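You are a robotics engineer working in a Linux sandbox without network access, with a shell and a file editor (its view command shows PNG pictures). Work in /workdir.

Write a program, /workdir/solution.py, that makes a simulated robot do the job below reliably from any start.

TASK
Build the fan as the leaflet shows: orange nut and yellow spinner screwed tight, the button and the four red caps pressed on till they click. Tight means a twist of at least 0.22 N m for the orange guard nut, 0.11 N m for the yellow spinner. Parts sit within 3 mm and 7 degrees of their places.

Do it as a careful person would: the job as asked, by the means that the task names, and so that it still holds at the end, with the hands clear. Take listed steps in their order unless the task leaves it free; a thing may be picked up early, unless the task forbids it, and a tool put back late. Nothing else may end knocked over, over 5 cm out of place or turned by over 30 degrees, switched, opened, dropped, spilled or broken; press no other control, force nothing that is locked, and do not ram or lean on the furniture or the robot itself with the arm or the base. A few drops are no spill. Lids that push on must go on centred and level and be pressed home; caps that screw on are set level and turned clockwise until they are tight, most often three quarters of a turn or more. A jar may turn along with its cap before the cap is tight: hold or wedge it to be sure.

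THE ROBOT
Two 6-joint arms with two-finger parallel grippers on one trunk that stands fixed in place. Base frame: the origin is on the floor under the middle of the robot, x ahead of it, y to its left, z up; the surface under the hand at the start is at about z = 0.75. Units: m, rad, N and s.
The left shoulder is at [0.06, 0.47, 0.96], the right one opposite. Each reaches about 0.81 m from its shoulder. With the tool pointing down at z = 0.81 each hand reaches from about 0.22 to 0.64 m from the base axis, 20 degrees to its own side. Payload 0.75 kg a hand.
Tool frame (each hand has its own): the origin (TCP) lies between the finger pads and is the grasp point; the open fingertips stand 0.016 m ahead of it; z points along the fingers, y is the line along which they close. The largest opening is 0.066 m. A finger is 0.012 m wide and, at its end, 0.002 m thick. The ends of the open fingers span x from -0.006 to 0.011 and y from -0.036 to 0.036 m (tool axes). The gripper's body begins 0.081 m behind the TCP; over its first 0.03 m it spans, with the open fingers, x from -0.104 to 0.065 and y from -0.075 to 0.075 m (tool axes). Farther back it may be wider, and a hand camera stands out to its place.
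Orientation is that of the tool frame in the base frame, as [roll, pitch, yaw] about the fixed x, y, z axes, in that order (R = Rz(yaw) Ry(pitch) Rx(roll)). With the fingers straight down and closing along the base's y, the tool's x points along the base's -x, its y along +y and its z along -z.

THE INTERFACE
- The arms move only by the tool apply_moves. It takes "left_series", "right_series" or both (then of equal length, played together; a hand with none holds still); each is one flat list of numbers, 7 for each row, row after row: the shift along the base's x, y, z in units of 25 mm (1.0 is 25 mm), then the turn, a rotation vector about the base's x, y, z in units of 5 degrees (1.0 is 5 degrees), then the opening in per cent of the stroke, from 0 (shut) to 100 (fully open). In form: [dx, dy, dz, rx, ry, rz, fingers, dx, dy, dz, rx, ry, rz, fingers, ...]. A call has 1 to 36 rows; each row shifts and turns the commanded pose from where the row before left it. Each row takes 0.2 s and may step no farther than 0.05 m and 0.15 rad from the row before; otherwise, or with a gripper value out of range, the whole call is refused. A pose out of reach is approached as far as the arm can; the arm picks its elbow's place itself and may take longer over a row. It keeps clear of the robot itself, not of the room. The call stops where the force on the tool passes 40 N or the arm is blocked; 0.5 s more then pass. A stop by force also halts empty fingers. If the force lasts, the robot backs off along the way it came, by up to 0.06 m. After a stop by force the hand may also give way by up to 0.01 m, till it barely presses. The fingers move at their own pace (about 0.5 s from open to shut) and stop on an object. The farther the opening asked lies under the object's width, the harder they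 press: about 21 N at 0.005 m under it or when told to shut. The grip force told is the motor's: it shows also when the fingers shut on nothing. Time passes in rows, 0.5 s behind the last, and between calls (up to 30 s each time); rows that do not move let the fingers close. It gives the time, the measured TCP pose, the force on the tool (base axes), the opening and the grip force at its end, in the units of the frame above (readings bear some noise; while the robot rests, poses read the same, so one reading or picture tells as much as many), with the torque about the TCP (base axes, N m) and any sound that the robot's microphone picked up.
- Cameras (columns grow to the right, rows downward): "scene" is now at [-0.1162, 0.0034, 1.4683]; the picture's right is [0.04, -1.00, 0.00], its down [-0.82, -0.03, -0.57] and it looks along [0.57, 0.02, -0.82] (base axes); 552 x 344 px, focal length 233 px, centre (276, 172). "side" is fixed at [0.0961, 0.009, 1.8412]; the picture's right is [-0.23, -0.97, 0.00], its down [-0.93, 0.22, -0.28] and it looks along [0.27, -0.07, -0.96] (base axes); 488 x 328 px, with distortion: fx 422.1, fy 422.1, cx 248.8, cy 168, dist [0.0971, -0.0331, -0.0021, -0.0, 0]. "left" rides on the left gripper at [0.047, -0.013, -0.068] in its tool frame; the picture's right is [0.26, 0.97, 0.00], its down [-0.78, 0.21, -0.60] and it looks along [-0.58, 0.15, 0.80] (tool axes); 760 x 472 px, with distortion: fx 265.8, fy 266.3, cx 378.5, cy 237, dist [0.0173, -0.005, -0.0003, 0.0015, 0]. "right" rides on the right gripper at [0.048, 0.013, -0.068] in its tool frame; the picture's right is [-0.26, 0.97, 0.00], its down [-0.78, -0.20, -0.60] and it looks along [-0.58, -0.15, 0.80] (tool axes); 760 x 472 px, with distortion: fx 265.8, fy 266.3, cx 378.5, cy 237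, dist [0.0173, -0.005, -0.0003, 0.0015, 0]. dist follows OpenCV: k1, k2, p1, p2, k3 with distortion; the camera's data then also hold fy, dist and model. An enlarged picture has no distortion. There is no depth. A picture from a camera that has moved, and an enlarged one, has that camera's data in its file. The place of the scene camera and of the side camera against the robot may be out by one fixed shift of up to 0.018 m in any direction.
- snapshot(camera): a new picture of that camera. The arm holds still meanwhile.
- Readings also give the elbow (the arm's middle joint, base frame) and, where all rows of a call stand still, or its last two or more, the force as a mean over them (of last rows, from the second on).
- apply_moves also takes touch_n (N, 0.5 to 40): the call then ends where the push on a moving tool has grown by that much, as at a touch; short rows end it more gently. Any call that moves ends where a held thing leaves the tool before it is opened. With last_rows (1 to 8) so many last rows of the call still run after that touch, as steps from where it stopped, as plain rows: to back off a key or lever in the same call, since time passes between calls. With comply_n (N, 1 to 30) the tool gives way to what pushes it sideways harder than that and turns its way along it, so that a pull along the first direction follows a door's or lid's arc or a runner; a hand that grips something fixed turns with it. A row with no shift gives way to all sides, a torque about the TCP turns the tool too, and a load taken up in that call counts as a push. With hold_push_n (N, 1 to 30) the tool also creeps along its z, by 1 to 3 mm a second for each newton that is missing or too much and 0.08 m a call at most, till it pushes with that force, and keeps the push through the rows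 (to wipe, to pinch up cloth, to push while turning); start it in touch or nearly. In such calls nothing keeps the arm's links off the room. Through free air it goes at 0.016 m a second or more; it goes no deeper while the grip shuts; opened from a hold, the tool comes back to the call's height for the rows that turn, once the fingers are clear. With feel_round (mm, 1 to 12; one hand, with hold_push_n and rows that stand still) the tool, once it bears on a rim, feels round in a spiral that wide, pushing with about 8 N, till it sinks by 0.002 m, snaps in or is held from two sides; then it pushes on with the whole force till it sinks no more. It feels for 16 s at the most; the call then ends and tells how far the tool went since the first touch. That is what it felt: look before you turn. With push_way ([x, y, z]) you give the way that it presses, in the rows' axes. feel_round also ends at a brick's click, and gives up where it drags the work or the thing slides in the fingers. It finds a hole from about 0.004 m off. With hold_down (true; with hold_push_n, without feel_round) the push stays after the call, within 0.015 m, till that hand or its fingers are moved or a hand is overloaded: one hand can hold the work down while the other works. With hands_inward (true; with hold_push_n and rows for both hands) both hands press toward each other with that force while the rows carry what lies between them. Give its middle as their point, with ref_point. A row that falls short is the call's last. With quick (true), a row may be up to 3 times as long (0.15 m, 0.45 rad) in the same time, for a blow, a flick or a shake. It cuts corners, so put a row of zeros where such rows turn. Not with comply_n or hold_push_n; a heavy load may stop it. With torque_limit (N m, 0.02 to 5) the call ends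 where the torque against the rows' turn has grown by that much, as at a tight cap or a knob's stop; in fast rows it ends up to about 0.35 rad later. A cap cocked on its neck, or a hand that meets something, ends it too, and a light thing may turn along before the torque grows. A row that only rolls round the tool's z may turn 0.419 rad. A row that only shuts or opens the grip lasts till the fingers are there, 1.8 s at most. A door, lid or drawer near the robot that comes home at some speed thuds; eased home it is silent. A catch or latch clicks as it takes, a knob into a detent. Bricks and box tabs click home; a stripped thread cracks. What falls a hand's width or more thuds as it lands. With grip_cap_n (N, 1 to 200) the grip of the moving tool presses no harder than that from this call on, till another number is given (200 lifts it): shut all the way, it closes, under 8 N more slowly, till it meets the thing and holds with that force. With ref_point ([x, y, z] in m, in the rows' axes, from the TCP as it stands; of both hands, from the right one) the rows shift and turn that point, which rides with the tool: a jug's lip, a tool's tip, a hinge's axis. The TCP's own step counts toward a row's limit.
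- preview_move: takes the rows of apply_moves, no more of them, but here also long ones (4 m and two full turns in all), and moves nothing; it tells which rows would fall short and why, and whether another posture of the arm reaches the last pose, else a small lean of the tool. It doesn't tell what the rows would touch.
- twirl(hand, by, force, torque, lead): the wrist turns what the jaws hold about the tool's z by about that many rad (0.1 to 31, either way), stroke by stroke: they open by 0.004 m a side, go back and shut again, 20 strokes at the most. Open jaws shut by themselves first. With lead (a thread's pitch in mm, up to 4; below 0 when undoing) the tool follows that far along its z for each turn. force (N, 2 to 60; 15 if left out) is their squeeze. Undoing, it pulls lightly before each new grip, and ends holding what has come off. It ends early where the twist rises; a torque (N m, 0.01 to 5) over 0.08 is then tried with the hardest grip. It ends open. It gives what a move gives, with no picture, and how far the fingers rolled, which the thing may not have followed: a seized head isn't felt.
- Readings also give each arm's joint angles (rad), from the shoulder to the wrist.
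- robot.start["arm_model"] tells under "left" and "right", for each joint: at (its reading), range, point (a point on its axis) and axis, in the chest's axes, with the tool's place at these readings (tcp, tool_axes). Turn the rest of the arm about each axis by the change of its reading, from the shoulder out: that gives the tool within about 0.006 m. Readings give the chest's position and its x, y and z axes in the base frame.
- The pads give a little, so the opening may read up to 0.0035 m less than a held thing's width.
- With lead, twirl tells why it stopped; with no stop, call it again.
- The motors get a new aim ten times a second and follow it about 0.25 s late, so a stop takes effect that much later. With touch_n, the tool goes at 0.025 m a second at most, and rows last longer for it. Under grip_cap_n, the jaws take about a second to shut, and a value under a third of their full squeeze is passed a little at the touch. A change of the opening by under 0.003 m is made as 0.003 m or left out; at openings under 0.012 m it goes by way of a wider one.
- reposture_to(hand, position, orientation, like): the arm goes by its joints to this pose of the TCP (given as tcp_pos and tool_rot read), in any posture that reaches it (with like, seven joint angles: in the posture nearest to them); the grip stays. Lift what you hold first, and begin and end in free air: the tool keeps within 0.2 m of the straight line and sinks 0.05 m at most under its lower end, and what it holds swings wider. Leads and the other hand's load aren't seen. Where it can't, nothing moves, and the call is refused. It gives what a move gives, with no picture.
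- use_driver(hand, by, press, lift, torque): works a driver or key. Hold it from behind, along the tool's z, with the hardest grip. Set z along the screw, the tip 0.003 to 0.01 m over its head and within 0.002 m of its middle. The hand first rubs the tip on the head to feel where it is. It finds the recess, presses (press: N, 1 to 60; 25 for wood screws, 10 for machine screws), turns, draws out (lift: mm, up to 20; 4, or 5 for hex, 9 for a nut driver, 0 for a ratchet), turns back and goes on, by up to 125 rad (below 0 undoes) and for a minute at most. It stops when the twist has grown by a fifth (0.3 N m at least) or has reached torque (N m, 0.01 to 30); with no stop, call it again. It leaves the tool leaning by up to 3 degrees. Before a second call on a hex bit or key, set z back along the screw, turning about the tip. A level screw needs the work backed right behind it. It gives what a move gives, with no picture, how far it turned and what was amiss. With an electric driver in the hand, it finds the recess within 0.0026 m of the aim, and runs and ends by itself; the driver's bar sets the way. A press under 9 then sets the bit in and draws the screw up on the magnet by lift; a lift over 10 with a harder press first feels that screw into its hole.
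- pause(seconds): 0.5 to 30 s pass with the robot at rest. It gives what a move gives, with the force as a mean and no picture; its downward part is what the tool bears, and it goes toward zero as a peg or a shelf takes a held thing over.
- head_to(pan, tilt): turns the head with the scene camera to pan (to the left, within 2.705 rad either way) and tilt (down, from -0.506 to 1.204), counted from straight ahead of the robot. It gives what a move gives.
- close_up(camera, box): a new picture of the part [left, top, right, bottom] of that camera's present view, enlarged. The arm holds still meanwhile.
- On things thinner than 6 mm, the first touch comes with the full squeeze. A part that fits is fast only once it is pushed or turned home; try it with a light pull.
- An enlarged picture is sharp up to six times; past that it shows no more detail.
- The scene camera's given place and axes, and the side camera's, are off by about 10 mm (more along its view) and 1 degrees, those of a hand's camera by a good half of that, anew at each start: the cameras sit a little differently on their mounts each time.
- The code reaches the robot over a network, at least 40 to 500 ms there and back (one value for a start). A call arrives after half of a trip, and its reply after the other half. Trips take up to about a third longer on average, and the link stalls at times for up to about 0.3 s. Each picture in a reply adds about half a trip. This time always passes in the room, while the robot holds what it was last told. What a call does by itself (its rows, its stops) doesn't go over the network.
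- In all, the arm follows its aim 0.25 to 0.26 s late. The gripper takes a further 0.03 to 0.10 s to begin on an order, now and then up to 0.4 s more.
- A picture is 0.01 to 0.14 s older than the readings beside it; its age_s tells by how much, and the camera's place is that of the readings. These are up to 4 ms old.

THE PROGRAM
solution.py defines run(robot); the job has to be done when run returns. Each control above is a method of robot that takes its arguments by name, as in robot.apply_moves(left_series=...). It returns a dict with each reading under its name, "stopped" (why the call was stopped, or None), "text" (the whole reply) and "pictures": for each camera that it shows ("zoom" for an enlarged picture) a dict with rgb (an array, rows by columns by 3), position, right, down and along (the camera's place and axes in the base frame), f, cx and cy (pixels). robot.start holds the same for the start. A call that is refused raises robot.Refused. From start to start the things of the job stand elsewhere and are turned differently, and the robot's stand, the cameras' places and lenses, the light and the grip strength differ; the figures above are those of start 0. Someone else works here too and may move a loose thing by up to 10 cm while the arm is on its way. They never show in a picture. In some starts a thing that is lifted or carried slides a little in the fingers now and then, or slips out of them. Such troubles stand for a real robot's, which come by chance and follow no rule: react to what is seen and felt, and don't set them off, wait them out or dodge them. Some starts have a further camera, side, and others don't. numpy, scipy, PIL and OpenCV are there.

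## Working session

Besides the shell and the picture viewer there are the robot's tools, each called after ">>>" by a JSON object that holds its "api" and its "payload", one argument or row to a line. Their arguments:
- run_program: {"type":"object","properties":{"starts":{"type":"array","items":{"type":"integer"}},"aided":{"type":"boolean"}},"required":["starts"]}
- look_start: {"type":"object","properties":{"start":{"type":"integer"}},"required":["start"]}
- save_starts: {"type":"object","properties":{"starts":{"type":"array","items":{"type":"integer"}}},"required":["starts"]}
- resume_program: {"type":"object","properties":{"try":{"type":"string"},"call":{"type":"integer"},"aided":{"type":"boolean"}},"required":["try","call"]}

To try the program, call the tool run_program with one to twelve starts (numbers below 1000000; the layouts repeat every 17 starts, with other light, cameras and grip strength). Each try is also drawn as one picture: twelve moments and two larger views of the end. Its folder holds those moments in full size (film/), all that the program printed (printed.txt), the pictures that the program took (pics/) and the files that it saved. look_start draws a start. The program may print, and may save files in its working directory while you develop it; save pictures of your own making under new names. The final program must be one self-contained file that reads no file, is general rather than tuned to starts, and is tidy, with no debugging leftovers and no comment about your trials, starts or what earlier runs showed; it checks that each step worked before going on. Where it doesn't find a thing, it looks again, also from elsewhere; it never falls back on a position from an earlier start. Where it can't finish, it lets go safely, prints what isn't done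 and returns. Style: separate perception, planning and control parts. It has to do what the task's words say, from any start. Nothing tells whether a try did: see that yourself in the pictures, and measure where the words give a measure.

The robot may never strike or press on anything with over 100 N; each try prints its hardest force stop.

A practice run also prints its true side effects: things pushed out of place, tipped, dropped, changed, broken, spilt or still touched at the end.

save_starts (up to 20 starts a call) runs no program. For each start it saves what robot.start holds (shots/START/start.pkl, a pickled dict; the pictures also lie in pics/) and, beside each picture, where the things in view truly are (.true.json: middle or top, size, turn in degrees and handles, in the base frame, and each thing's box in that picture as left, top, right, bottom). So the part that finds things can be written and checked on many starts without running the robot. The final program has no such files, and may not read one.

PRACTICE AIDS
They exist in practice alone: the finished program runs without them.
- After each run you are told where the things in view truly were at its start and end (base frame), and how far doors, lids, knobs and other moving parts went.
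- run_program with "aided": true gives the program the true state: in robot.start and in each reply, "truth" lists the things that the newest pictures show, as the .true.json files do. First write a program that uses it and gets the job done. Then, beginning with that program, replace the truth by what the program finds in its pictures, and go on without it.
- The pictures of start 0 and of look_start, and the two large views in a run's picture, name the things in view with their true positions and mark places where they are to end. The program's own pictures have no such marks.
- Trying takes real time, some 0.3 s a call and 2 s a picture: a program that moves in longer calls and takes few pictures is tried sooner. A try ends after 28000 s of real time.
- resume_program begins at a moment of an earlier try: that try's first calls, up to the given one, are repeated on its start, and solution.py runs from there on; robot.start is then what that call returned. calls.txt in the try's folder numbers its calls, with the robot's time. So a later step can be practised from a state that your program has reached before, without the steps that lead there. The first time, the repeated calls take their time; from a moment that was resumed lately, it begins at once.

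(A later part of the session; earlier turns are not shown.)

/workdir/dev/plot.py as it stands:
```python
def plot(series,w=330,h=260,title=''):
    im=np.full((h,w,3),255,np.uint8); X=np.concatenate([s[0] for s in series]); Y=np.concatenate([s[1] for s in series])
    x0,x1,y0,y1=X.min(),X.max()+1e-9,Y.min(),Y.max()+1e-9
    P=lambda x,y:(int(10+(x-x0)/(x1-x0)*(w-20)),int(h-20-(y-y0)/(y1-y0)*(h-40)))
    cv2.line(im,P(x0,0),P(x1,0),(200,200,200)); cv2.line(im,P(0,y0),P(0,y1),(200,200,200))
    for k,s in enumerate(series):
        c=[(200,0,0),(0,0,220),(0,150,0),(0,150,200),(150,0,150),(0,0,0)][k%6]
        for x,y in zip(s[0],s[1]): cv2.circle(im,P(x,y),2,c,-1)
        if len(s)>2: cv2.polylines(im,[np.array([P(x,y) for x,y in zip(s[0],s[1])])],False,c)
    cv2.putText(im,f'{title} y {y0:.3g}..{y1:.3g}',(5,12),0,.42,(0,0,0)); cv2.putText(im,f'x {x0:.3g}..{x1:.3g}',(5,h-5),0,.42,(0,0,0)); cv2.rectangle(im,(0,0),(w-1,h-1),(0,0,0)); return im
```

```bash
cd /workdir; cat src/e_vision.py src/f_track.py
```

```text
# ======================================================================================
# Perception: pictures, paints and the fitting of shapes to edges
# ======================================================================================

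MAT_COLOUR = np.array([85.0, 95.0, 103.0])


class View:
    """A picture as a pinhole camera took it. Camera axes: x right, y down, z along the view."""

    def __init__(self, picture, gains=1.0):
        self.f, self.centre = picture["f"], np.array([picture["cx"], picture["cy"]]) - 0.5
        rgb = picture["rgb"]
        if "dist" in picture:
            lens = np.array([[self.f, 0, self.centre[0]], [0, picture["fy"], self.centre[1]], [0, 0, 1]])
            pinhole = lens.copy()
            pinhole[1, 1] = self.f
            maps = cv2.initUndistortRectifyMap(lens, np.asarray(picture["dist"], float), None, pinhole,
                                               rgb.shape[1::-1], cv2.CV_32F)
            rgb = cv2.remap(rgb, *maps, cv2.INTER_CUBIC, borderMode=cv2.BORDER_REPLICATE)
        self.rgb = (rgb * gains).astype(np.float32)
        self.size = np.array(rgb.shape[1::-1])
        axes = np.stack([picture["right"], picture["down"], picture["along"]], 1)
        self.told = pose(picture["position"], Rotation.from_matrix(axes).as_matrix())

    def project(self, points):
        return points[..., :2] / np.maximum(points[..., 2:], 1e-4) * self.f + self.centre

    def rays(self, pixels):
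        flat = (np.asarray(pixels, float) - self.centre) / self.f
        return np.concatenate([flat, np.ones_like(flat[..., :1])], -1)

    def inside(self, pixels, margin=0):
        return ((pixels >= margin) & (pixels <= self.size - 1 - margin)).all(-1)

    def box_around(self, points):
        """The box, shaped like the picture, that holds these points; no smaller than is worth enlarging."""
        pixels = self.project(points)
        low, high = pixels.min(0), pixels.max(0)
        half = np.clip(((high - low) / self.size).max(), 1 / 6, 0.99) * self.size / 2
        middle = np.clip((low + high) / 2, half, self.size - half)
        return [int(x) for x in (*(middle - half), *(middle + half))]

    def colours(self, pixels):
        """The colours at a two-dimensional array of pixels."""
        return cv2.remap(self.rgb, pixels.astype(np.float32), None, cv2.INTER_LINEAR,
                         borderMode=cv2.BORDER_REPLICATE)


def likeness(rgb, paint):
    """How much white-balanced colours look like a paint, from 0 to 1."""
    logs = np.log(rgb + 10)
    u, v = logs[..., 0] - logs[..., 1], logs[..., 2] - logs[..., 1]
    if paint == GREEN:
        score = np.minimum((-u - 0.08) / 0.35, (0.04 - v) / 0.2)
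    elif paint == BLUE:
        score = np.minimum((-u - 0.18) / 0.3, (v + 0.08) / 0.12)
    elif paint == RED:
        score = np.minimum((u - 0.28) / 0.4, (v + 0.6) / 0.25)
    elif paint == ORANGE:
        score = np.minimum((u - 0.3) / 0.17, (-v - 0.35) / 0.3)
    elif paint == YELLOW:
        score = np.minimum((-v - 0.45) / 0.35, (0.48 - u) / 0.12)
    elif paint == WOOD:
        score = np.minimum((u - 0.08) / 0.12, (-v - 0.15) / 0.15)
    elif paint == CREAM:
        light = rgb.mean(-1)
        score = np.maximum((light - 110) / 60, np.minimum((u - v + 0.1) / 0.18, (light - 40) / 30))
        score = np.minimum(score, (0.36 - np.hypot(u - 0.03, v + 0.05)) / 0.12)
    else:
        score = np.minimum((92 - rgb.max(-1)) / 45, (0.45 - np.hypot(u, v)) / 0.2)
    return np.clip(score, 0, 1)


def first_hits(rays, bodies):
    """The depth and paint of what each ray meets first among (mesh, pose in the camera) bodies."""
    depth, paint = np.full(len(rays), np.inf), np.full(len(rays), BACKDROP)
    rays32 = rays.astype(np.float32)
    for mesh, place in bodies:
        eye = inverse(place)[:3, 3]
        facing = np.flatnonzero(np.sum((eye - mesh.centres) * mesh.normals, 1) > 0)
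        quads = apply(place, mesh.points)[mesh.faces[facing]]
        walls = unit(np.cross(quads, np.roll(quads, -1, 1))).astype(np.float32)
        within = rays32 @ walls[:, 0].T <= 1e-6
        for k in (1, 2, 3):
            within &= rays32 @ walls[:, k].T <= 1e-6
        r, q = np.nonzero(within)
        normals = mesh.normals[facing[q]] @ place[:3, :3].T
        reach = np.sum(normals * quads[q, 0], 1) / np.minimum(np.sum(normals * rays[r], 1), -1e-9)
        reach[reach <= 0] = np.inf
        np.minimum.at(depth, r, reach)
        nearest = np.isfinite(reach) & (reach == depth[r])
        paint[r[nearest]] = mesh.paints[facing[q[nearest]]]
    return depth, paint


@dataclass
class Outline:
    """Points on the visible paint borders of a shape in one view."""
    view: View
    edges: np.ndarray       # the mesh edge of each point, running with the shape on its left
    along: np.ndarray       # where on that edge, from 0 to 1
    inner: np.ndarray       # the paint on the shape's side
    outer: np.ndarray       # the paint beyond

    def locate(self, mesh, place):
        """The points in the camera frame, their pixels and the outward normals in the picture."""
        start, end = (apply(place, mesh.points[self.edges[:, k]]) for k in (0, 1))
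        points = start + self.along[:, None] * (end - start)
        pixels = self.view.project(points)
        way = unit(self.view.project(points + 1e-4 * unit(end - start)) - pixels)
        return points, pixels, np.stack([-way[:, 1], way[:, 0]], 1)

    def only(self, keep):
        return Outline(self.view, self.edges[keep], self.along[keep], self.inner[keep], self.outer[keep])


def outline_of(view, mesh, place, others=(), most=500, gap=2.0):
    """Samples the borders of a shape that should show in a view, given the other bodies there."""
    eye = inverse(place)[:3, 3]
    facing = np.sum((eye - mesh.centres) * mesh.normals, 1) > 0
    edges = np.vstack([mesh.edges, mesh.edges[:, [1, 0, 3, 2]]])
    left, right = mesh.paints[edges[:, 2]], mesh.paints[edges[:, 3]]
    edges = edges[facing[edges[:, 2]] & (left != HIDDEN) & (~facing[edges[:, 3]] | (left < right))]
    ends = apply(place, mesh.points)[edges[:, :2]]
    pixels = view.project(ends)
    near = (ends[..., 2].min(1) > 0.01) & (pixels.max(1) > 0).all(1) & (pixels.min(1) < view.size).all(1)
    edges, spans = edges[near], np.linalg.norm(pixels[near, 1] - pixels[near, 0], axis=1)
    total = np.r_[0, np.cumsum(spans)]
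    marks = np.arange(0.5, total[-1], max(2.0, total[-1] / most))
    which = np.searchsorted(total, marks, side="right") - 1
    inner = mesh.paints[edges[which, 2]]
    outline = Outline(view, edges[which], (marks - total[which]) / spans[which], inner, inner)
    points, pixels, normals = outline.locate(mesh, place)
    probes = np.vstack([pixels - 0.3 * normals, pixels + gap * normals])
    depth, paint = (a.reshape(2, -1) for a in first_hits(view.rays(probes), [(mesh, place), *others]))
    outline.outer = paint[1]
    clear = (depth[1] > points[:, 2] - 2 * MM) & (paint[0] == inner)
    return outline.only(clear & (paint[1] != inner) & (paint[1] < FINGER) & view.inside(pixels, 3))


def find_edges(outline, pixels, normals, reach):
    """Searches across an outline; gives each edge's offset in pixels and how clear it is."""
    steps = np.arange(-reach - 5, reach + 6)
    line = pixels[:, None] + steps[None, :, None] * normals[:, None]
    side = (normals[:, ::-1] * [1, -1])[:, None]
    rgb = sum(outline.view.colours(line + k * side) for k in (-1.2, 0, 1.2)) / 3
    belongs = np.zeros(rgb.shape[:2])
    for inner, outer in set(zip(outline.inner, outline.outer)):
        rows = (outline.inner == inner) & (outline.outer == outer)
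        if inner in (DARK, FINGER) and outer in (BACKDROP, CREAM):
            belongs[rows] = -np.log(rgb[rows].max(-1) + 10) / 0.5
        elif inner == STEEL:
            belongs[rows] = 0 if outer == BACKDROP else 1 - likeness(rgb[rows], outer)
        elif inner == CREAM and outer not in (BACKDROP, STEEL):
            belongs[rows] = 1 - likeness(rgb[rows], outer)
        else:
            belongs[rows] = likeness(rgb[rows], inner)
    mean = (belongs[:, :-1] + belongs[:, 1:]) / 2
    fall = np.minimum(mean[:, 2:-7] - mean[:, 7:-2], 1) * outline.view.inside(line[:, 5:-5], 3)
    change = np.linalg.norm(rgb[:, 2:] - rgb[:, :-2], axis=2)
    near = steps[5:-5] / (reach + 1)
    best = np.argmax(fall * (1 - 0.5 * near ** 2) * np.sqrt(change[:, 4:-4]), 1)
    rows = np.arange(len(best))[:, None]
    window = best[:, None] + 5 + np.arange(-3, 4)
    contrast = rgb[rows[:, 0], window[:, -1]] - rgb[rows[:, 0], window[:, 0]]
    slope = np.einsum("nkc,nc->nk", rgb[rows, window + 1] - rgb[rows, window - 1], unit(contrast))
    slope = np.maximum(slope - 0.3 * slope.max(1, keepdims=True), 0) + 1e-6
    offset = np.sum(slope * steps[window], 1) / slope.sum(1)
    return offset, np.clip((fall[rows[:, 0], best] - 0.2) / 0.4, 0, 1)


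@dataclass
class Fit:
    """A shape's pose, and how well the pictures bear it out."""
    place: np.ndarray
    cover: np.ndarray       # the covariance of a step that nudges the pose
    share: float            # the share of the expected outline that was found in place
    count: int              # the number of outline points found in place

    def moved(self, frame):
        """The same fit in another frame, given the pose of its present frame in that one."""
        turn = np.kron(np.eye(2), frame[:3, :3])
        return Fit(frame @ self.place, turn @ self.cover @ turn.T, self.share, self.count)


def spread(shift, turn, axes=np.eye(3)):
    """A pose covariance from the standard deviations along and about axes, one for each or one for all."""
    roots = np.kron(np.eye(2), axes) * np.r_[np.ones(3) * shift, np.ones(3) * turn]
    return roots @ roots.T


def edge_terms(outline, mesh, place, targets):
    """How far an outline lies from its edges, the slope of that, and its noise, all in pixels."""
    points, pixels, normals = outline.locate(mesh, place)
    scale = outline.view.f / points[:, 2]
    way = np.c_[normals, -np.sum(normals * points[:, :2], 1) / points[:, 2]] * scale[:, None]
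    slope = np.c_[way, np.cross(points - place[:3, 3], way)]
    return np.sum((targets - pixels) * normals, 1), slope, np.hypot(0.35, 0.07 * MM * scale)


def fit_shape(views, mesh, guess, cover, others=(), reach=4 * MM, start=None):
    """Fits a shape to the edges in views taken from one place; the guess and its covariance are the prior."""
    prior, place = np.linalg.inv(cover), guess if start is None else start
    normal, share, count = prior, 0.0, 0
    reaches = [reach, reach] + [reach / 2 ** k for k in range(1, 6) if reach / 2 ** k > 0.6 * MM] + [0.6 * MM] * 2
    for reach in reaches:
        found = []
        for view in views:
            outline = outline_of(view, mesh, place, others)
            if len(outline.edges) > 5:
                points, pixels, normals = outline.locate(mesh, place)
                span = int(np.clip(reach * view.f / np.median(points[:, 2]), 2, 70))
                offset, clear = find_edges(outline, pixels, normals, span)
                found.append((outline, pixels + offset[:, None] * normals, clear, np.full(len(clear), span)))
        if not found:
            return Fit(place, cover, 0.0, 0)
        clear, spans = (np.concatenate([f[k] for f in found]) for k in (2, 3))
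        for narrowing in (1.0, 0.6, 0.35, 0.2, 0.2):
            terms = [edge_terms(outline, mesh, place, targets) for outline, targets, _, _ in found]
            miss, slope, noise = (np.concatenate(t) for t in zip(*terms))
            width = np.maximum(1.5 * noise, spans * narrowing * 0.5)
            weight = clear / (1 + (miss / width) ** 2) ** 2 / noise ** 2 * min(1, 120 / len(miss))
            normal = slope.T @ (slope * weight[:, None]) + prior
            place = nudged(place, np.linalg.solve(normal, slope.T @ (weight * miss) + prior @ difference(guess, place)))
        good = (clear > 0.3) & (np.abs(miss) < 3 * noise)
        share, count = float(good.mean()), int(good.sum())
    return Fit(place, np.linalg.inv(normal), share, count)


# ======================================================================================
# Perception: finding the parts and the fan
# ======================================================================================

LEAST_SCORE = {FOOT: 0.35, REAR: 0.2, FRONT: 0.13, GUARDS: 0.13, PROPELLER: 0.45, NUT: 0.22, SPINNER: 0.35,
               BUTTON: 0.25, CAP: 0.35}
LEAST_SHARE = 0.4
LEVEL = np.array([0.3, 0.3, 5]) * DEG       # how far a part that stands on the board may be turned from a guess


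def lying_pose(kind, way=1):
    """A part on its side over the origin, its top towards x or the other way."""
    return pose([-way * kind.height / 2, 0, kind.radius], rot_y(way * np.pi / 2))


def middle_of(kind, place):
    return apply(place, kind.height / 2 * UP)


def end_for_end(kind, place):
    return place @ pose(kind.height * UP, rot_y(np.pi))


def stances(kind, point, world):
    """The ways in which a small part may rest over a point, likeliest first, as (pose, doubt of the turn) pairs."""
    floor = np.r_[point[:2], world.floor(point)]
    yield pose(floor), LEVEL * [1, 1, 0.01]
    beyond = world.beyond_board(point)
    if abs(beyond) < kind.radius + 8 * MM:
        yield pose(np.r_[point[:2], TABLE_TOP + BOARD_TOP - floor[2]]), LEVEL * [1, 1, 0.01]
        outwards = unit([world.beyond_board(point + 1e-3 * axis) - beyond for axis in np.eye(3)])
        slope = np.arcsin((BOARD_TOP - TABLE_TOP) / (1.4 * kind.radius))
        leaning = pose(rotation=rot(np.cross(UP, outwards) * slope))
        middle = np.r_[point[:2], TABLE_TOP + kind.radius * np.sin(slope) + kind.height / 2 * np.cos(slope)]
        yield shifted(leaning, middle - middle_of(kind, leaning)), np.array([10, 10, 0.05]) * DEG
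    for yaw in np.arange(12) * 30 * DEG:
        yield pose(floor, rot_z(yaw)) @ lying_pose(kind), np.array([2, 2, 15]) * DEG


def settle_small(shot, kind, point, world, others):
    """Fits a small part that was seen over a point, whichever way it rests."""
    best = None
    for rank, (guess, turn) in enumerate(stances(kind, point, world)):
        fit = measure(shot, kind, guess, others, np.array([5, 5, 1]) * MM, turn, 5 * MM)
        if best is None or fit.share > best.share + 0.02:
            best = fit
        if best.share > 0.93 and rank == 0:
            break
    return best


def hole_contrast(shot, kind, place, height):
    """How much the middle of one end of a knob differs in colour from the ring around it."""
    rings = [np.c_[circle(radius, 16), np.full(16, height)] for radius in (1 * MM, 2.2 * MM, 5 * MM, 6 * MM)]
    rgb = shot.colours(apply(place, np.array(rings)))[0]
    return float(np.abs(np.log(rgb[:2].sum(-1) + 20) - np.log(np.median(rgb[2:].sum(-1)) + 20)).mean())


def right_way_round(shot, kind, place):
    """Turns a knob's pose end for end if the end that faces the camera shows that it is the other one."""
    facing_share = unit(shot.camera[:3, 3] - middle_of(kind, place)) @ place[:3, 2]
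    if kind is NUT or abs(facing_share) < 0.3:
        return place
    top_shows = facing_share > 0
    holed = hole_contrast(shot, kind, place, kind.height * top_shows) > 0.2
    return end_for_end(kind, place) if holed == top_shows else place


def fit_candidate(shot, kind, place, world, others):
    """Fits a part at a place that a search has turned up."""
    if kind in SMALL:
        return settle_small(shot, kind, place[:3, 3], world, others)
    astride = world.beyond_board(place[:3, 3]) > -kind.radius and kind is not FOOT
    shift, turn = np.array([5, 5, 3 if astride else 1]) * MM, 4 * DEG if astride else LEVEL
    return measure(shot, kind, place, others, shift, turn, 7 * MM)


def refit(shot, world, part):
    """The best fit for a loose part that should be near its known place; None if nothing like it shows there."""
    kind, others = part.kind, world.without(part).parts
    point = middle_of(kind, part.place)
    floor = np.r_[point[:2], world.floor(point)]
    yaws = heading(part.place[:3, 0]) + np.arange(-3, 4) * 4 * DEG if kind.period else None
    found = [place for score, place in search(shot, kind, floor, (0.025, 0.025), yaws) if score > LEAST_SCORE[kind]]
    if kind in SMALL:
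        found.sort(key=lambda place: length(place[:2, 3] - point[:2]))
    fits = [fit_candidate(shot, kind, place, world, others) for place in found[:1]]
    if not fits or fits[0].share < 0.9:
        fits.append(measure(shot, kind, part.place, others, 4 * MM, 5 * DEG, 6 * MM))
        fits[-1].share -= 0.05
    best = max(fits, key=lambda fit: fit.share)
    return best if best.share > LEAST_SHARE else None


def refind(shot, world, part):
    """The present pose of a loose part, turned like its known one where it looks the same; None if it is gone."""
    fit, kind = refit(shot, world, part), part.kind
    if fit is None or kind not in SMALL:
        return fit and fit.place
    place = fit.place if fit.place[:3, 2] @ part.place[:3, 2] > -0.7 else end_for_end(kind, fit.place)
    place = right_way_round(shot, kind, place)
    return pose(place[:3, 3], rot_between(part.place[:3, 2], place[:3, 2]) @ part.place[:3, :3])


def accounted_for(shot, kind, place, parts):
    """Whether what was found at a place lies within one of these parts, or in line with one as the camera sees it."""
    eye, point = shot.camera[:3, 3], middle_of(kind, place)
    for part in parts:
        middle = middle_of(part.kind, part.place)
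        if part.kind is not FOOT and length(middle - point) < 0.7 * max(part.kind.radius, kind.radius) + 6 * MM:
            return True
        if part.kind.paint == kind.paint and length(np.cross(middle - eye, unit(point - eye))) < part.kind.radius + 5 * MM:
            return True
    ray = apply(inverse(shot.camera), point)
    return bool(first_hits(ray[None] / ray[2], shot.bodies(parts))[0][0] < ray[2]) and kind in SMALL


def missing_kinds(world):
    return [kind for kind in (REAR, PROPELLER, FRONT, NUT, SPINNER, CAP, BUTTON)
            for _ in range(sum(s.kind is kind for s in world.steps_left) - sum(p.kind is kind for p in world.loose))]


def find_missing(shot, world, kinds):
    """Adds to the world whichever of its missing parts of these kinds the shot shows."""
    for kind in kinds:
        for score, place in search(shot, kind, world.board[:3, 3], BOARD_HALF + [0.07, 0.14]):
            if kind not in missing_kinds(world) or score < LEAST_SCORE[kind]:
                break
            if not accounted_for(shot, kind, place, world.parts):
                fit = fit_candidate(shot, kind, place, world, world.parts)
                if fit.share > 0.25:
                    world.loose.append(Part(kind, fit.place))


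def as_one(parts, *bodies):
    """Parts and further (mesh, pose) bodies as one kind, in the frame of the first part."""
    frame = inverse(parts[0].place)
    meshes = [*((part.kind.mesh, part.place) for part in parts), *bodies]
    return Kind("group", joined(*((mesh, frame @ place) for mesh, place in meshes)), parts[0].kind.paint)


def track_fan(shot, world, within, load=()):
    """Brings the fan's pose up to date, which may be this far off. Tells whether the fan was found."""
    anchor = world.on_fan(REAR) or world.foot
    kind = GUARDS if world.on_fan(FRONT) else anchor.kind
    others = [part for part in (*world.parts, *load) if part is not anchor and (kind, part.kind) != (GUARDS, FRONT)]
    guess = anchor.place
    if within > 5 * MM:
        turns = min(kind.period / 2, 12 * within)
        found = search(shot, kind, guess[:3, 3], (within, within), heading(guess[:3, 0]) + np.arange(-turns, turns, 0.06))
        if not found or found[0][0] < 0.5 * LEAST_SCORE[kind]:
            return False
        guess = found[0][1]
        moved = guess @ inverse(anchor.place)
        others = [Part(part.kind, moved @ part.place) if part in world.fan else part for part in others]
    shape = as_one([anchor, world.on_fan(FRONT)]) if kind is GUARDS else kind
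    fit = measure(shot, shape, righted(guess), others, np.array([4, 4, 2]) * MM, LEVEL, 6 * MM if within > 5 * MM else 3 * MM)
    if fit.share > LEAST_SHARE:
        world.move_fan(fit.place @ inverse(anchor.place))
    return fit.share > LEAST_SHARE


def track_shaft(shot, world, load=()):
    """Refines the place of the shaft and of what is on it against the rear guard, which has play around them."""
    group = [part for part in world.fan[::-1] if part.kind in ON_SHAFT]
    lead = group[0] if group else world.foot
    shape = as_one(group, (shaft_mesh(), world.foot.place)) if group else Kind("shaft", shaft_mesh(), CREAM)
    turn = np.array([0.02, 0.02, 3 if world.on_fan(PROPELLER) else 0.02]) * DEG
    fit = measure(shot, shape, lead.place, [world.on_fan(REAR), *load], np.array([0.7, 0.7, 0.2]) * MM, turn, 2 * MM)
    if fit.share > LEAST_SHARE:
        shift = (fit.place - lead.place)[:3, 3]
        for part in world.fan:
            if part.kind is not REAR:
                part.place = shifted(part.place, shift)


def seated_pose(shot, world, step, guess):
    """The pose of a part that has been let go over its seat; None if it does not show there."""
    others = [part for part in world.parts if part is not world.fitted.get(step)]
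    play = 0.5 if step.kind in SMALL else 2
    fit = measure(shot, step.kind, guess, others, np.array([play, play, 4]) * MM, np.array([2, 2, 3]) * DEG, 4 * MM)
    return fit.place if fit.share > LEAST_SHARE else None


def held_pose(shot, kind, held, others):
    """A held part's pose in the tool frame; None if it does not show. It may have drooped or slid in the fingers."""
    shift, turn = np.array([3, 0.4, 3]) * MM, np.array([1, 5, 2]) * DEG
    if kind is REAR:
        shift, turn = np.array([5, 2, 8]) * MM, np.array([6, 6, 3]) * DEG
    best = None
    for scale in (1, 3):
        fit = measure(shot, kind, shot.tool @ held, others, scale * shift, scale * turn, scale * 4 * MM, shot.tool[:3, :3])
        best = fit if best is None or fit.share > best.share + 0.03 else best
        if best.share > 0.85:
            break
    return inverse(shot.tool) @ best.place if best.share > LEAST_SHARE else None
```

```bash
cd /workdir; sed -n '/=== act 0/,$p' runs/049_start0/trace.txt | cut -c1-220 | grep -v 'shot ' | head -150
```

```text
  58 === act 0 cpu 8 wall 64
  58 survey
  63   . 0.70/320 foot [554.2 -12.8 756.4] tilt 0.0 yaw -157.8 err [ 4.   5.1 -0.6] tilt 0 moved [ 0.9 -0.4 -0.4  0.  -0.   0. ]
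  63   . 0.80/775 rear guard [496.6 317.  756.9] tilt 0.2 yaw 1.0 err [-3.4  6.9 -0.7] tilt 0 moved [ 1.6  2.  -0.1  0.1 -0.2  1. ]
  63   . 0.93/635 propeller [368.4 169.3 757.4] tilt 0.2 yaw -0.9 err [-1.7  4.3  0.4] tilt 0 moved [ 0.9 -0.7  0.4  0.1 -0.1 -0.9]
  63   . 0.59/427 front guard [ 479.1 -373.6  756.9] tilt 0.2 yaw 73.9 err [ 8.   5.4 -0.1] tilt 0 moved [ 1.6 -1.1 -0.1  0.1 -0.2  1.8]
  63   .s 0.84/152 nut [ 576.3 -183.1  755.6] tilt 0.5 yaw 0.0 err [ 6.3  6.9 -1.3] tilt 0
  63   .s 0.89/91 spinner [ 297.7 -166.6  754.9] tilt 14.5 yaw 2.0 err [ 4.3  2.5 -3. ] tilt 0
  63   .s 0.95/70 cap [ 287.5 -146.8  758. ] tilt 89.2 yaw -178.7 err [3.5 1.9 0.2] tilt 90
  63   .s 1.00/67 cap [ 395.6 -230.   756.4] tilt 0.1 yaw 0.0 err [ 5.6  4.1 -0.6] tilt 0
  63   .s 1.00/55 cap [ 320.1 -287.3  756.7] tilt 0.1 yaw -0.0 err [ 6.1  2.8 -0.3] tilt 0
  63   .s 0.95/40 cap [ 318.4 -368.2  756.7] tilt 0.1 yaw -0.0 err [ 7.4  2.8 -0.3] tilt 0
  63   .s 1.00/81 button [ 460.4 -193.8  756.1] tilt 0.1 yaw -0.0 err [ 5.4  5.2 -1.4] tilt 0
  63  -> None 
      foot [554.2 -12.8 756.4] tilt 0.0 yaw -157.8 err [ 4.   5.1 -0.6] tilt 0
      rear guard [496.6 317.  756.9] tilt 0.2 yaw 1.0 err [-3.4  6.9 -0.7] tilt 0
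      propeller [368.4 169.3 757.4] tilt 0.2 yaw -0.9 err [-1.7  4.3  0.4] tilt 0
      front guard [ 479.1 -373.6  756.9] tilt 0.2 yaw 73.9 err [ 8.   5.4 -0.1] tilt 0
      nut [ 576.3 -183.1  755.6] tilt 0.5 yaw 0.0 err [ 6.3  6.9 -1.3] tilt 0
      spinner [ 297.7 -166.6  754.9] tilt 14.5 yaw 2.0 err [ 4.3  2.5 -3. ] tilt 0
      cap [ 287.5 -146.8  758. ] tilt 89.2 yaw -178.7 err [3.5 1.9 0.2] tilt 90
      cap [ 395.6 -230.   756.4] tilt 0.1 yaw 0.0 err [ 5.6  4.1 -0.6] tilt 0
      cap [ 320.1 -287.3  756.7] tilt 0.1 yaw -0.0 err [ 6.1  2.8 -0.3] tilt 0
      cap [ 318.4 -368.2  756.7] tilt 0.1 yaw -0.0 err [ 7.4  2.8 -0.3] tilt 0
      button [ 460.4 -193.8  756.1] tilt 0.1 yaw -0.0 err [ 5.4  5.2 -1.4] tilt 0
      board [445.  20. 757.] 1.0 
  63 next_transfer
  63   plan_station 
  63    -> [358.8 -26.8 757. ]  (35s)
  63  -> right button [ 460.4 -193.8  756.1] tilt 0.1 yaw -0.0 err [ 5.4  5.2 -1.4] tilt 0 tilt -8 cost 0.2 step 0  (35s)
  63 take right button [ 460.4 -193.8  756.1] tilt 0.1 yaw -0.0 err [ 5.4  5.2 -1.4] tilt 0 tilt -8 cost 0.2 step 0
  63   grasp right button [ 460.4 -193.8  756.1] tilt 0.1 yaw -0.0 err [ 5.4  5.2 -1.4] tilt 0 tilt -8 cost 0.2 step 0
  66     .s 0.97/311 button [ 459.5 -193.6  757.2] tilt 0.4 yaw 0.0 err [ 4.5  5.4 -0.3] tilt 0
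  66     .hole 0.03
  72     creep left -1.9 miss [2.4 1.  1.5] turn [ 0.5 -0.3 -0.1] F [-3.7 -3.8  2.4]
  73     shut 20.6 moved [-0.4  0.9 -0.2]
  73    -> True  
  75   watch_load
  77     . 1.00/343 button [ 455.5 -195.1  797.2] tilt 0.5 yaw 0.5 err [ 4.5  5.  -0.3] tilt 1 moved [-0.2  0.1  0.5  0.  -0.3  0.6]
  77    ->  held [-0.1  0.1 19.6] [  8.7  -0.1 -56.6] o 20.6 
  77  -> True  
  77 bring_home button
  79   sight_seat button
  79     watch_load 
  81       . 1.00/286 button [463.4 -47.6 812.2] tilt 0.6 yaw 147.6 err [ 3.3  6.4 -1.3] tilt 1 moved [-0.1 -0.  -0.1 -0.1 -0.4  0.2]
  81      ->  held [-0.2  0.1 19.7] [  8.3  -0.2 -56.7] o 20.6 
  81     . 0.89/314 foot [554.7 -12.3 757.3] tilt 0.3 yaw -157.8 err [4.9 5.4 0.4] tilt 0 moved [0.6 0.5 0.9 0.2 0.2 0. ]
  83   creep left -0.7 miss [0.6 2.4 0.7] turn [ 0.4 -0.6  0.3] F [-6.  -7.   1.7]
  83   sight_seat button
  83     watch_load 
  85       . 0.99/309 button [462.3 -52.1 798.8] tilt 1.0 yaw 147.1 err [ 3.5  5.9 -0.7] tilt 1 moved [-0.  -0.   0.1  0.1  0.2  0.2]
  85      ->  held [-0.2  0.1 19.7] [  8.5  -0.1 -56.7] o 20.6 
  85     . 0.89/271 foot [554.5 -12.1 757. ] tilt 0.1 yaw -157.8 err [4.5 5.8 0.1] tilt 0 moved [-0.2  0.2 -0.3  0.   0.1 -0. ]
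  85   insert button [0. 0. 0.] [0. 0. 0.]
  88     creep left 0.7 miss [-0.6  0.1 -0.7] turn [-0.1 -0.3  0.3] F [ 0.5 -0.2  2.1]
  93     creep left 2.1 miss [ 0.5 -1.1 -2.1] turn [-0.3  0.5 -0.5] F [ 6.2  7.8 -0.2]
  96     creep left 7.9 miss [-2.4 -1.8 -7.9] turn [-0.9  0.4  0.6] F [ 7.8  9.7 -1.3]
 100     creep left 14.9 miss [  0.2  -2.3 -14.9] turn [-0.6  0.4 -0.5] F [0.2 1.8 1.3]
 108     creep left 12.2 miss [ -2.2  -0.9 -12.2] turn [-0.7  0.4  0.3] F [3.7 3.9 8.9]
 108    -> 0.0082  
 113   creep left 3.7 miss [-2.7 -0.1 -3.7] turn [-0.5  0.8 -0.2] F [ 7.3  7.8 -2.7]
 113   sight_seat button
 113     watch_load 
 115       . 1.00/321 button [464.3 -49.7 802.9] tilt 0.6 yaw 147.5 err [ 4.3  6.2 -0.6] tilt 1 moved [0.  0.  0.  0.1 0.1 0.4]
 115      ->  held [-0.2  0.1 19.6] [  8.6  -0.  -56.7] o 20.6 
 115     . 0.88/262 foot [554.7 -12.1 757. ] tilt 0.4 yaw -157.8 err [4.9 5.5 0.1] tilt 0 moved [ 0.2  0.  -0.   0.2  0.3  0.1]
 115   insert button [0. 0. 0.] [0. 0. 0.]
 118     creep left 8.4 miss [-0.8 -1.4 -8.4] turn [-0.9  0.6  0.1] F [3.1 3.5 1.9]
 122     creep left 0.7 miss [-0.1 -0.2 -0.7] turn [ 0.4 -0.4  0.1] F [-10.4 -13.2   1.7]
 126     creep left 12.3 miss [ -3.5  -3.8 -12.3] turn [-0.4  0.3 -0.1] F [1.2 0.9 9.1]
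 126    -> 0.0083  
 128   creep left 0.2 miss [ 0.  -1.8 -0.2] turn [ 0.2 -0.6  0.2] F [ 0.8  0.1 -4.9]
 128   sight_seat button
 128     watch_load 
 130       . 1.00/309 button [462.7 -48.  799.5] tilt 0.9 yaw 147.3 err [ 3.8  6.  -1. ] tilt 1 moved [-0.  -0.  -0.  -0.1 -0.1  0.3]
 130      ->  held [-0.2  0.1 19.7] [  8.5  -0.1 -56.7] o 20.6 
 130     . 0.89/278 foot [554.3 -12.1 756.6] tilt 0.5 yaw -157.8 err [ 4.5  5.3 -0.4] tilt 0 moved [-0.4  0.  -0.4  0.4  0.3  0. ]
 130   insert button [0. 0. 0.] [1. 0. 0.]
 134     creep left 0.4 miss [ 0.3 -0.9 -0.4] turn [-0.2  0.2 -0.4] F [12.  13.4 -2.7]
 137     creep left 14.2 miss [ -3.9  -0.8 -14.2] turn [-0.7  0.6  0.6] F [ 6.7  6.4 -0.5]
 143     creep left -0.8 miss [ 1.4 -0.3  0.8] turn [-0.1 -0.1 -0.2] F [-1.5 -1.6  2.8]
 146     creep left 8.7 miss [-2.5 -0.1 -8.7] turn [-0.2  0.4 -0.2] F [-5.4 -6.  -0.2]
 152     creep left 20.2 miss [ -0.1  -3.7 -20.2] turn [-1.1  0.8 -0.1] F [4.4 5.7 0.6]
 152    -> 0.0162  
 156   creep left 14.8 miss [ -1.   -3.6 -14.8] turn [-1.   0.8 -0.2] F [ 9.1  9.7 -1.2]
 156   sight_seat button
 156     watch_load 
 158       . 1.00/281 button [463.7 -46.3 813.9] tilt 1.5 yaw 148.1 err [ 3.7  6.5 -0.6] tilt 2 moved [ 0.  -0.   0.2  0.1  0.7  0.7]
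 158      ->  held [-0.2  0.1 19.5] [  9.1  -0.  -56.6] o 20.6 
 158     . 0.86/324 foot [554.6 -12.1 757.2] tilt 0.3 yaw -157.8 err [4.8 5.5 0.3] tilt 0 moved [ 0.3 -0.1  0.6  0.2  0.2 -0. ]
 158   insert button [0. 0. 0.] [-1.  0.  0.]
 161     creep left 18.8 miss [ -2.8   0.9 -18.8] turn [-0.5  0.5  0.1] F [2.4 1.6 2.3]
 165     creep left -1.0 miss [ 2.6 -0.4  1. ] turn [ 0.2 -0.5 -0. ] F [-5.1 -6.1  1.9]
 169     creep left 4.5 miss [-2.8 -0.7 -4.5] turn [-0.2  0.3 -0. ] F [ 6.4  8.6 -1.4]
 174     creep left 8.6 miss [ 1.  -0.1 -8.6] turn [-0.3  0.2 -0.1] F [-5.7 -6.4  1.3]
 181     creep left 12.5 miss [ -3.9  -1.4 -12.5] turn [-0.6  0.6  0. ] F [0.1 0.2 5.9]
 181    -> 0.0085  
 187   creep left 0.6 miss [-0.7  0.3 -0.6] turn [-0.5  0.4  0. ] F [10.4 10.9 -2. ]
 187   sight_seat button
 187     watch_load 
 189       . 1.00/316 button [463.5 -49.6 800. ] tilt 0.8 yaw 147.4 err [ 3.5  6.3 -0.5] tilt 1 moved [-0.   0.  -0.   0.1 -0.1  0.3]
 189      ->  held [-0.2  0.1 19.5] [  9.    0.1 -56.6] o 20.6 
 189     . 0.87/256 foot [554.6 -12.  757. ] tilt 0.2 yaw -157.9 err [4.8 5.8 0.1] tilt 0 moved [-0.   0.2 -0.1  0.1  0.2 -0.1]
 189   insert button [0. 0. 0.] [0. 1. 0.]
 193     creep left 2.3 miss [-0.8  0.1 -2.3] turn [-0.4  0.3  0.2] F [-5.9 -8.3  1.8]
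 199     creep left 1.2 miss [ 0.6  0.2 -1.2] turn [-0.2  0.2  0.1] F [ 2.   1.4 -0.4]
 202     creep left 13.2 miss [ -1.7  -2.9 -13.2] turn [-0.6  0.5  0.1] F [-0.5  1.6 -0.7]
 208     creep left -0.9 miss [0.1 1.7 0.9] turn [-0.1  0.2  0.3] F [-4.  -5.5  2.6]
 214     creep left 14.9 miss [ -0.2  -1.2 -14.9] turn [-0.7  0.6 -0.3] F [6.2 6.7 0. ]
 214    -> 0.0109  
 218   creep left 12.1 miss [ -0.7  -3.9 -12.1] turn [-1.1  0.7 -0.3] F [-9.3 -9.6  0.3]
 218   sight_seat button
 218     watch_load 
 220       . 1.00/281 button [463.5 -45.5 811.6] tilt 1.3 yaw 147.6 err [ 3.5  6.3 -0.9] tilt 2 moved [ 0.  -0.   0.1  0.   0.2  0.2]
 220      ->  held [-0.1  0.2 19.4] [  9.2   0.1 -56.6] o 20.6 
 220     . 0.88/321 foot [554.5 -12.1 757.2] tilt 0.3 yaw -157.8 err [4.7 5.5 0.2] tilt 0 moved [-0.2 -0.1  0.1  0.2  0.2  0. ]
 220   insert button [0. 0. 0.] [ 0. -1.  0.]
 227     creep left -0.0 miss [-1.1  0.5  0. ] turn [-0.5  0.3  0.3] F [0.9 2.5 2.6]
 230     creep left 7.9 miss [-0.4 -2.  -7.9] turn [-0.1  0.1 -0.2] F [-0.5  0.5 -1.6]
 238     creep left 1.4 miss [-0.7 -0.4 -1.4] turn [-0.7  0.5  0.3] F [5.5 5.6 0.6]
 241     creep left 9.0 miss [ 0.3 -2.  -9. ] turn [-0.2  0.2  0.1] F [-5.2 -5.9 -0.3]
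 246     creep left 21.2 miss [ -1.6  -0.6 -21.2] turn [-0.7  0.5 -0.3] F [ 5.1  7.5 -0.6]
 246    -> 0.0172  
 248 PRINT Setback: the button does not go onto its seat.
 248 recover
 250 === act 1 cpu 47 wall 247
 250 put_back
 250   set_down [ 459.5 -193.6  757.2] [ 2.7  1.2 19.2]
 252     watch_load
 254       . 1.00/334 button [ 460.9 -193.1  793.4] tilt 2.0 yaw -0.4 err [ 4.6  5.7 -0.1] tilt 2 moved [ 0.4  0.2 -1.9  0.9 -1.  -0.4]
 254      ->  held [-0.8  0.1 21.3] [ 10.5  -0.2 -56.3] o 20.6 
 259     creep left 4.3 miss [-0.1 -0.7 -4.3] turn [0.2 0.3 0.1] F [-8.3 -7.1  8. ]
 259     let_go right 0.0360
 265     .s 0.96/305 button [ 459.9 -193.   756.8] tilt 0.2 yaw -0.0 err [ 4.9  5.  -0.7] tilt 0
 265     .hole 0.03
 265 === act 2 cpu 48 wall 261
 265 survey
 270   . 0.68/336 foot [554.3 -12.8 756.2] tilt 0.1 yaw -157.9 err [ 4.2  5.1 -0.8] tilt 0 moved [-0.2 -0.7 -1.   0.1  0.  -0. ]
 270   . 0.80/811 rear guard [496.8 317.  756.9] tilt 0.2 yaw 1.1 err [-3.3  7.  -0.7] tilt 0 moved [ 1.8  2.  -0.1  0.1 -0.2  1.1]
 270   . 0.93/655 propeller [368.3 169.3 757.5] tilt 0.1 yaw -0.9 err [-1.7  4.2  0.5] tilt 0 moved [ 0.8 -0.7  0.5  0.1 -0.1 -0.9]
 270   . 0.56/345 front guard [ 479.4 -373.8  756.5] tilt 0.2 yaw 74.0 err [ 8.3  5.2 -0.5] tilt 0 moved [ 1.9 -1.3 -0.5  0.1 -0.2  1.8]
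 270   .s 0.82/153 nut [ 576.2 -182.9  755.6] tilt 0.6 yaw 0.0 err [ 6.3  7.1 -1.3] tilt 0
 270   .s 0.85/89 spinner [ 298.1 -166.2  754.9] tilt 15.9 yaw 1.7 err [ 4.3  2.7 -3. ] tilt 0
 270   .s 0.95/70 cap [ 287.5 -146.9  757.9] tilt 89.3 yaw -167.1 err [3.6 2.  0.1] tilt 90
 270   .s 1.00/69 cap [ 395.8 -229.9  756.3] tilt 0.1 yaw 0.0 err [ 5.8  4.1 -0.7] tilt 0
 270   .s 0.84/37 cap [ 326.  -291.9  765.1] tilt 89.3 yaw 134.2 err [ 5.1  3.9 -0.8] tilt 0
 270   .s 0.93/40 cap [ 318.5 -368.2  756.7] tilt 0.1 yaw -0.0 err [ 7.5  2.8 -0.3] tilt 0
 270   .s 1.00/83 button [ 460.8 -193.2  756.1] tilt 0.1 yaw -0.0 err [ 5.8  4.8 -1.4] tilt 0
 270  -> None 
      foot [554.3 -12.8 756.2] tilt 0.1 yaw -157.9 err [ 4.2  5.1 -0.8] tilt 0
```

```bash
cd /workdir; cat dev/aims.py; cat dev/aims2.py; cat dev/aims3.py; cat dev/off.py
```

```text
exec(open('/workdir/dev/off.py').read())
def aims(run):
    L=pickle.load(open(glob.glob(f'/workdir/runs/{run}')[0]+'/log.pkl','rb')); st=L['states'][0]['start']; ch={h:Chain(st,h) for h in ('left','right')}
    aim={}; out={h:[] for h in ch}; n0=L['states'][0]['call'] if not L['shots'] or L['shots'][0]['camera']!='scene' or L['shots'][0]['state']['world'] else 0
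    if n0: aim={h:L['states'][0]['arms'][h]['aim'] for h in ch}
    class Lk: pass
    for i,(n,k,r) in enumerate(L['calls']):
        if n=='reposture_to': h=k['hand']; aim[h]=pose(k['position'],Rotation.from_euler('xyz',k['orientation']).as_matrix()); rows=[]
        elif n=='apply_moves':
            h='left' if 'left_series' in k else 'right'; rows=[]
            if aim.get(h) is None: continue
            for row in np.reshape(k[h+'_series'],(-1,7)): aim[h]=nudged(aim[h],row[:6]*ROW_UNITS); rows.append(ch[h].solve(aim[h]))
            if r['stopped']: aim[h]=None; continue
        else: continue
        a=Arm.__new__(Arm); a.link=Lk; Lk.readings=r; a.side=h; a.chain=ch[h]
        out[h].append(dict(call=n0+i+1,aim=ch[h].solve(aim[h]),q=a.read_angles(),rows=np.array(rows),F=np.array(r[h+'_ft_force']),T=np.array(r[h+'_torque']),t=r['time_s']))
    return ch,out
if __name__=='__main__':
    ch,o=aims(sys.argv[1]); h=sys.argv[2]; np.set_printoptions(precision=1,formatter={'float':lambda x:'%6.1f'%x})
    for a,b in zip(o[h],o[h][1:]):
        if int(sys.argv[3])<=b['call']<=int(sys.argv[4]): print(b['call'],len(b['rows']),'daim',np.clip((b['aim']-a['aim'])*1e3,-999,999),'dq',np.clip((b['q']-a['q'])*1e3,-999,999),'lead',(b['aim']-b['q'])*1e3,b['F'])
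exec(open('/workdir/dev/aims.py').read().split("if __name__")[0])
ch,o=aims(sys.argv[1]); h=sys.argv[2]; a0,a1=int(sys.argv[3]),int(sys.argv[4])
R=[b for b in o[h] if a0<=b['call']<=a1]
tau=np.array([ch[h].jacobian(b['q']).T@np.r_[b['F'],b['T']] for b in R]); lead=np.array([b['aim']-b['q'] for b in R])*1e3
q=np.array([b['q'] for b in R])
for j in range(6):
    A=np.c_[tau[:,j],np.ones(len(R))]; c=np.linalg.lstsq(A,lead[:,j],rcond=None)[0]; print(j,'mrad/Nm %.1f sag %.1f res %.2f'%(*c,(lead[:,j]-A@c).std()),'tau range',np.percentile(tau[:,j],[2,98]).round(2))
np.set_printoptions(formatter={'float':lambda x:'%6.2f'%x})
dq=np.diff(q,axis=0)*1e3; da=np.diff([b['aim'] for b in R],axis=0)*1e3
im=np.full((900,1500,3),255,np.uint8)
for j in range(6):
    ox,oy=j%3*500+250,j//3*450+225; m=np.median(lead[:,j])
    cv2.line(im,(ox-240,oy),(ox+240,oy),(0,0,0)); cv2.line(im,(ox,oy-215),(ox,oy+215),(0,0,0)); cv2.putText(im,'j%d mid %.0f'%(j,m),(ox-240,oy-200),0,.6,(0,0,0))
    for t in range(-40,41,10): cv2.line(im,(ox+t*6,oy-3),(ox+t*6,oy+3),(0,0,0)); cv2.line(im,(ox-3,oy+t*6),(ox+3,oy+t*6),(0,0,0))
    for i in range(len(dq)):
        x=lead[i,j]+da[i,j]-m; y=dq[i,j]
        if abs(x)<41 and abs(y)<36: cv2.circle(im,(int(ox+x*6),int(oy-y*6)),2,(255,0,0) if len(R[i+1]['rows'])==1 else (0,0,255),-1)
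cv2.imwrite('tmp/m.png',im)
exec(open('/workdir/dev/aims.py').read().split("if __name__")[0]); exec(open('/workdir/dev/plot.py').read())
ch,o=aims(sys.argv[1]); h=sys.argv[2]; a0,a1=int(sys.argv[3]),int(sys.argv[4]); c_=ch[h]
R=[b for b in o[h] if a0<=b['call']<=a1]
tau=np.array([c_.jacobian(b['q'],-UP*c_.hand).T@np.r_[b['F'],b['T']] for b in R]); lead=np.array([b['aim']-b['q'] for b in R])*1e3
ims=[]; res=[]
for j in range(6):
    A=np.c_[tau[:,j],np.ones(len(R))]; c=np.linalg.lstsq(A,lead[:,j],rcond=None)[0]; res.append(lead[:,j]-A@c); print(j,'mrad/Nm %.1f sag %.1f res %.2f'%(*c,res[-1].std()),'tau range',np.percentile(tau[:,j],[2,98]).round(2))
    ims.append(plot([(tau[:,j],lead[:,j])],480,400,f'j{j}'))
res=np.array(res).T; print(np.corrcoef(res.T).round(2)); montage(ims,3)
cart=np.array([c_.jacobian(b['q'])@r for b,r in zip(R,res)]); print(cart.std(0))
import sys,pickle,glob,json,os,time
for f in sorted(glob.glob('/workdir/src/[a-z]_*.py')):
    exec(compile(open(f).read(),f,'exec'))
np.set_printoptions(precision=3,suppress=True,linewidth=200)
def draw(view,items,scale=1):
    im=np.clip(view.rgb,0,255).astype(np.uint8)[:,:,::-1].copy()
    im=cv2.resize(im,None,fx=scale,fy=scale,interpolation=cv2.INTER_CUBIC)
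    for px,col in items:
        for p in px:
            if np.abs(p).max()<5000: cv2.circle(im,tuple(np.round(((p+.5)*scale-.5)*16).astype(int).tolist()),14,col,-1,cv2.LINE_AA,4)
    return im
def montage(ims,cols,out='/workdir/tmp/m.png',scale=1):
    ims=[cv2.resize(i,None,fx=scale,fy=scale,interpolation=cv2.INTER_AREA) for i in ims]
    H=max(i.shape[0] for i in ims); W=max(i.shape[1] for i in ims); rows=(len(ims)+cols-1)//cols
    M=np.zeros((rows*H,cols*W,3),np.uint8)
    for k,i in enumerate(ims): M[k//cols*H:k//cols*H+i.shape[0],k%cols*W:k%cols*W+i.shape[1]]=i
    cv2.imwrite(out,M)
def load_views(run,gains):
    st,log=pickle.load(open(run+'/log.pkl','rb')); out=[]; last=st; 
    for n,k,r in log:
        if n=='snapshot': out.append(dict(cam=k['camera'],read=last,views=[View(r['pictures'][k['camera']],gains[k['camera']])]))
        elif n=='close_up' and out: out[-1]['views'].append(View(r['pictures']['zoom'],gains[k['camera']]))
        else: last=r
    return st,out
def mat_gains(st,B):
    G={}
    for c in ('left','right','scene'):
        v=View(st['pictures'][c]); g=np.mgrid[-.13:.13:30j,-.37:.37:70j].reshape(2,-1).T
        px=v.project(apply(inverse(v.told),np.c_[g+B[:2],np.full(len(g),.757)])); px=px[v.inside(px)]
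        col=v.colours(px[None])[0]; col=col[col.mean(1)>55]; G[c]=MAT_COLOUR/np.median(col,0)
    return G

def truth(k):
    T={}
    for f in sorted(glob.glob(f'/workdir/shots/{k}/pics/*.true.json')):
        D={}
        for t in json.load(open(f))['things']: D.setdefault(t['name'],[]).append(t)
        for n in D:
            if len(D[n])>len(T.get(n,[])): T[n]=D[n]
    return T
def shaft(t):
    a=(t['yaw']-90)*DEG; return np.array(t['centre'])-level(a)*0.0293,a
```

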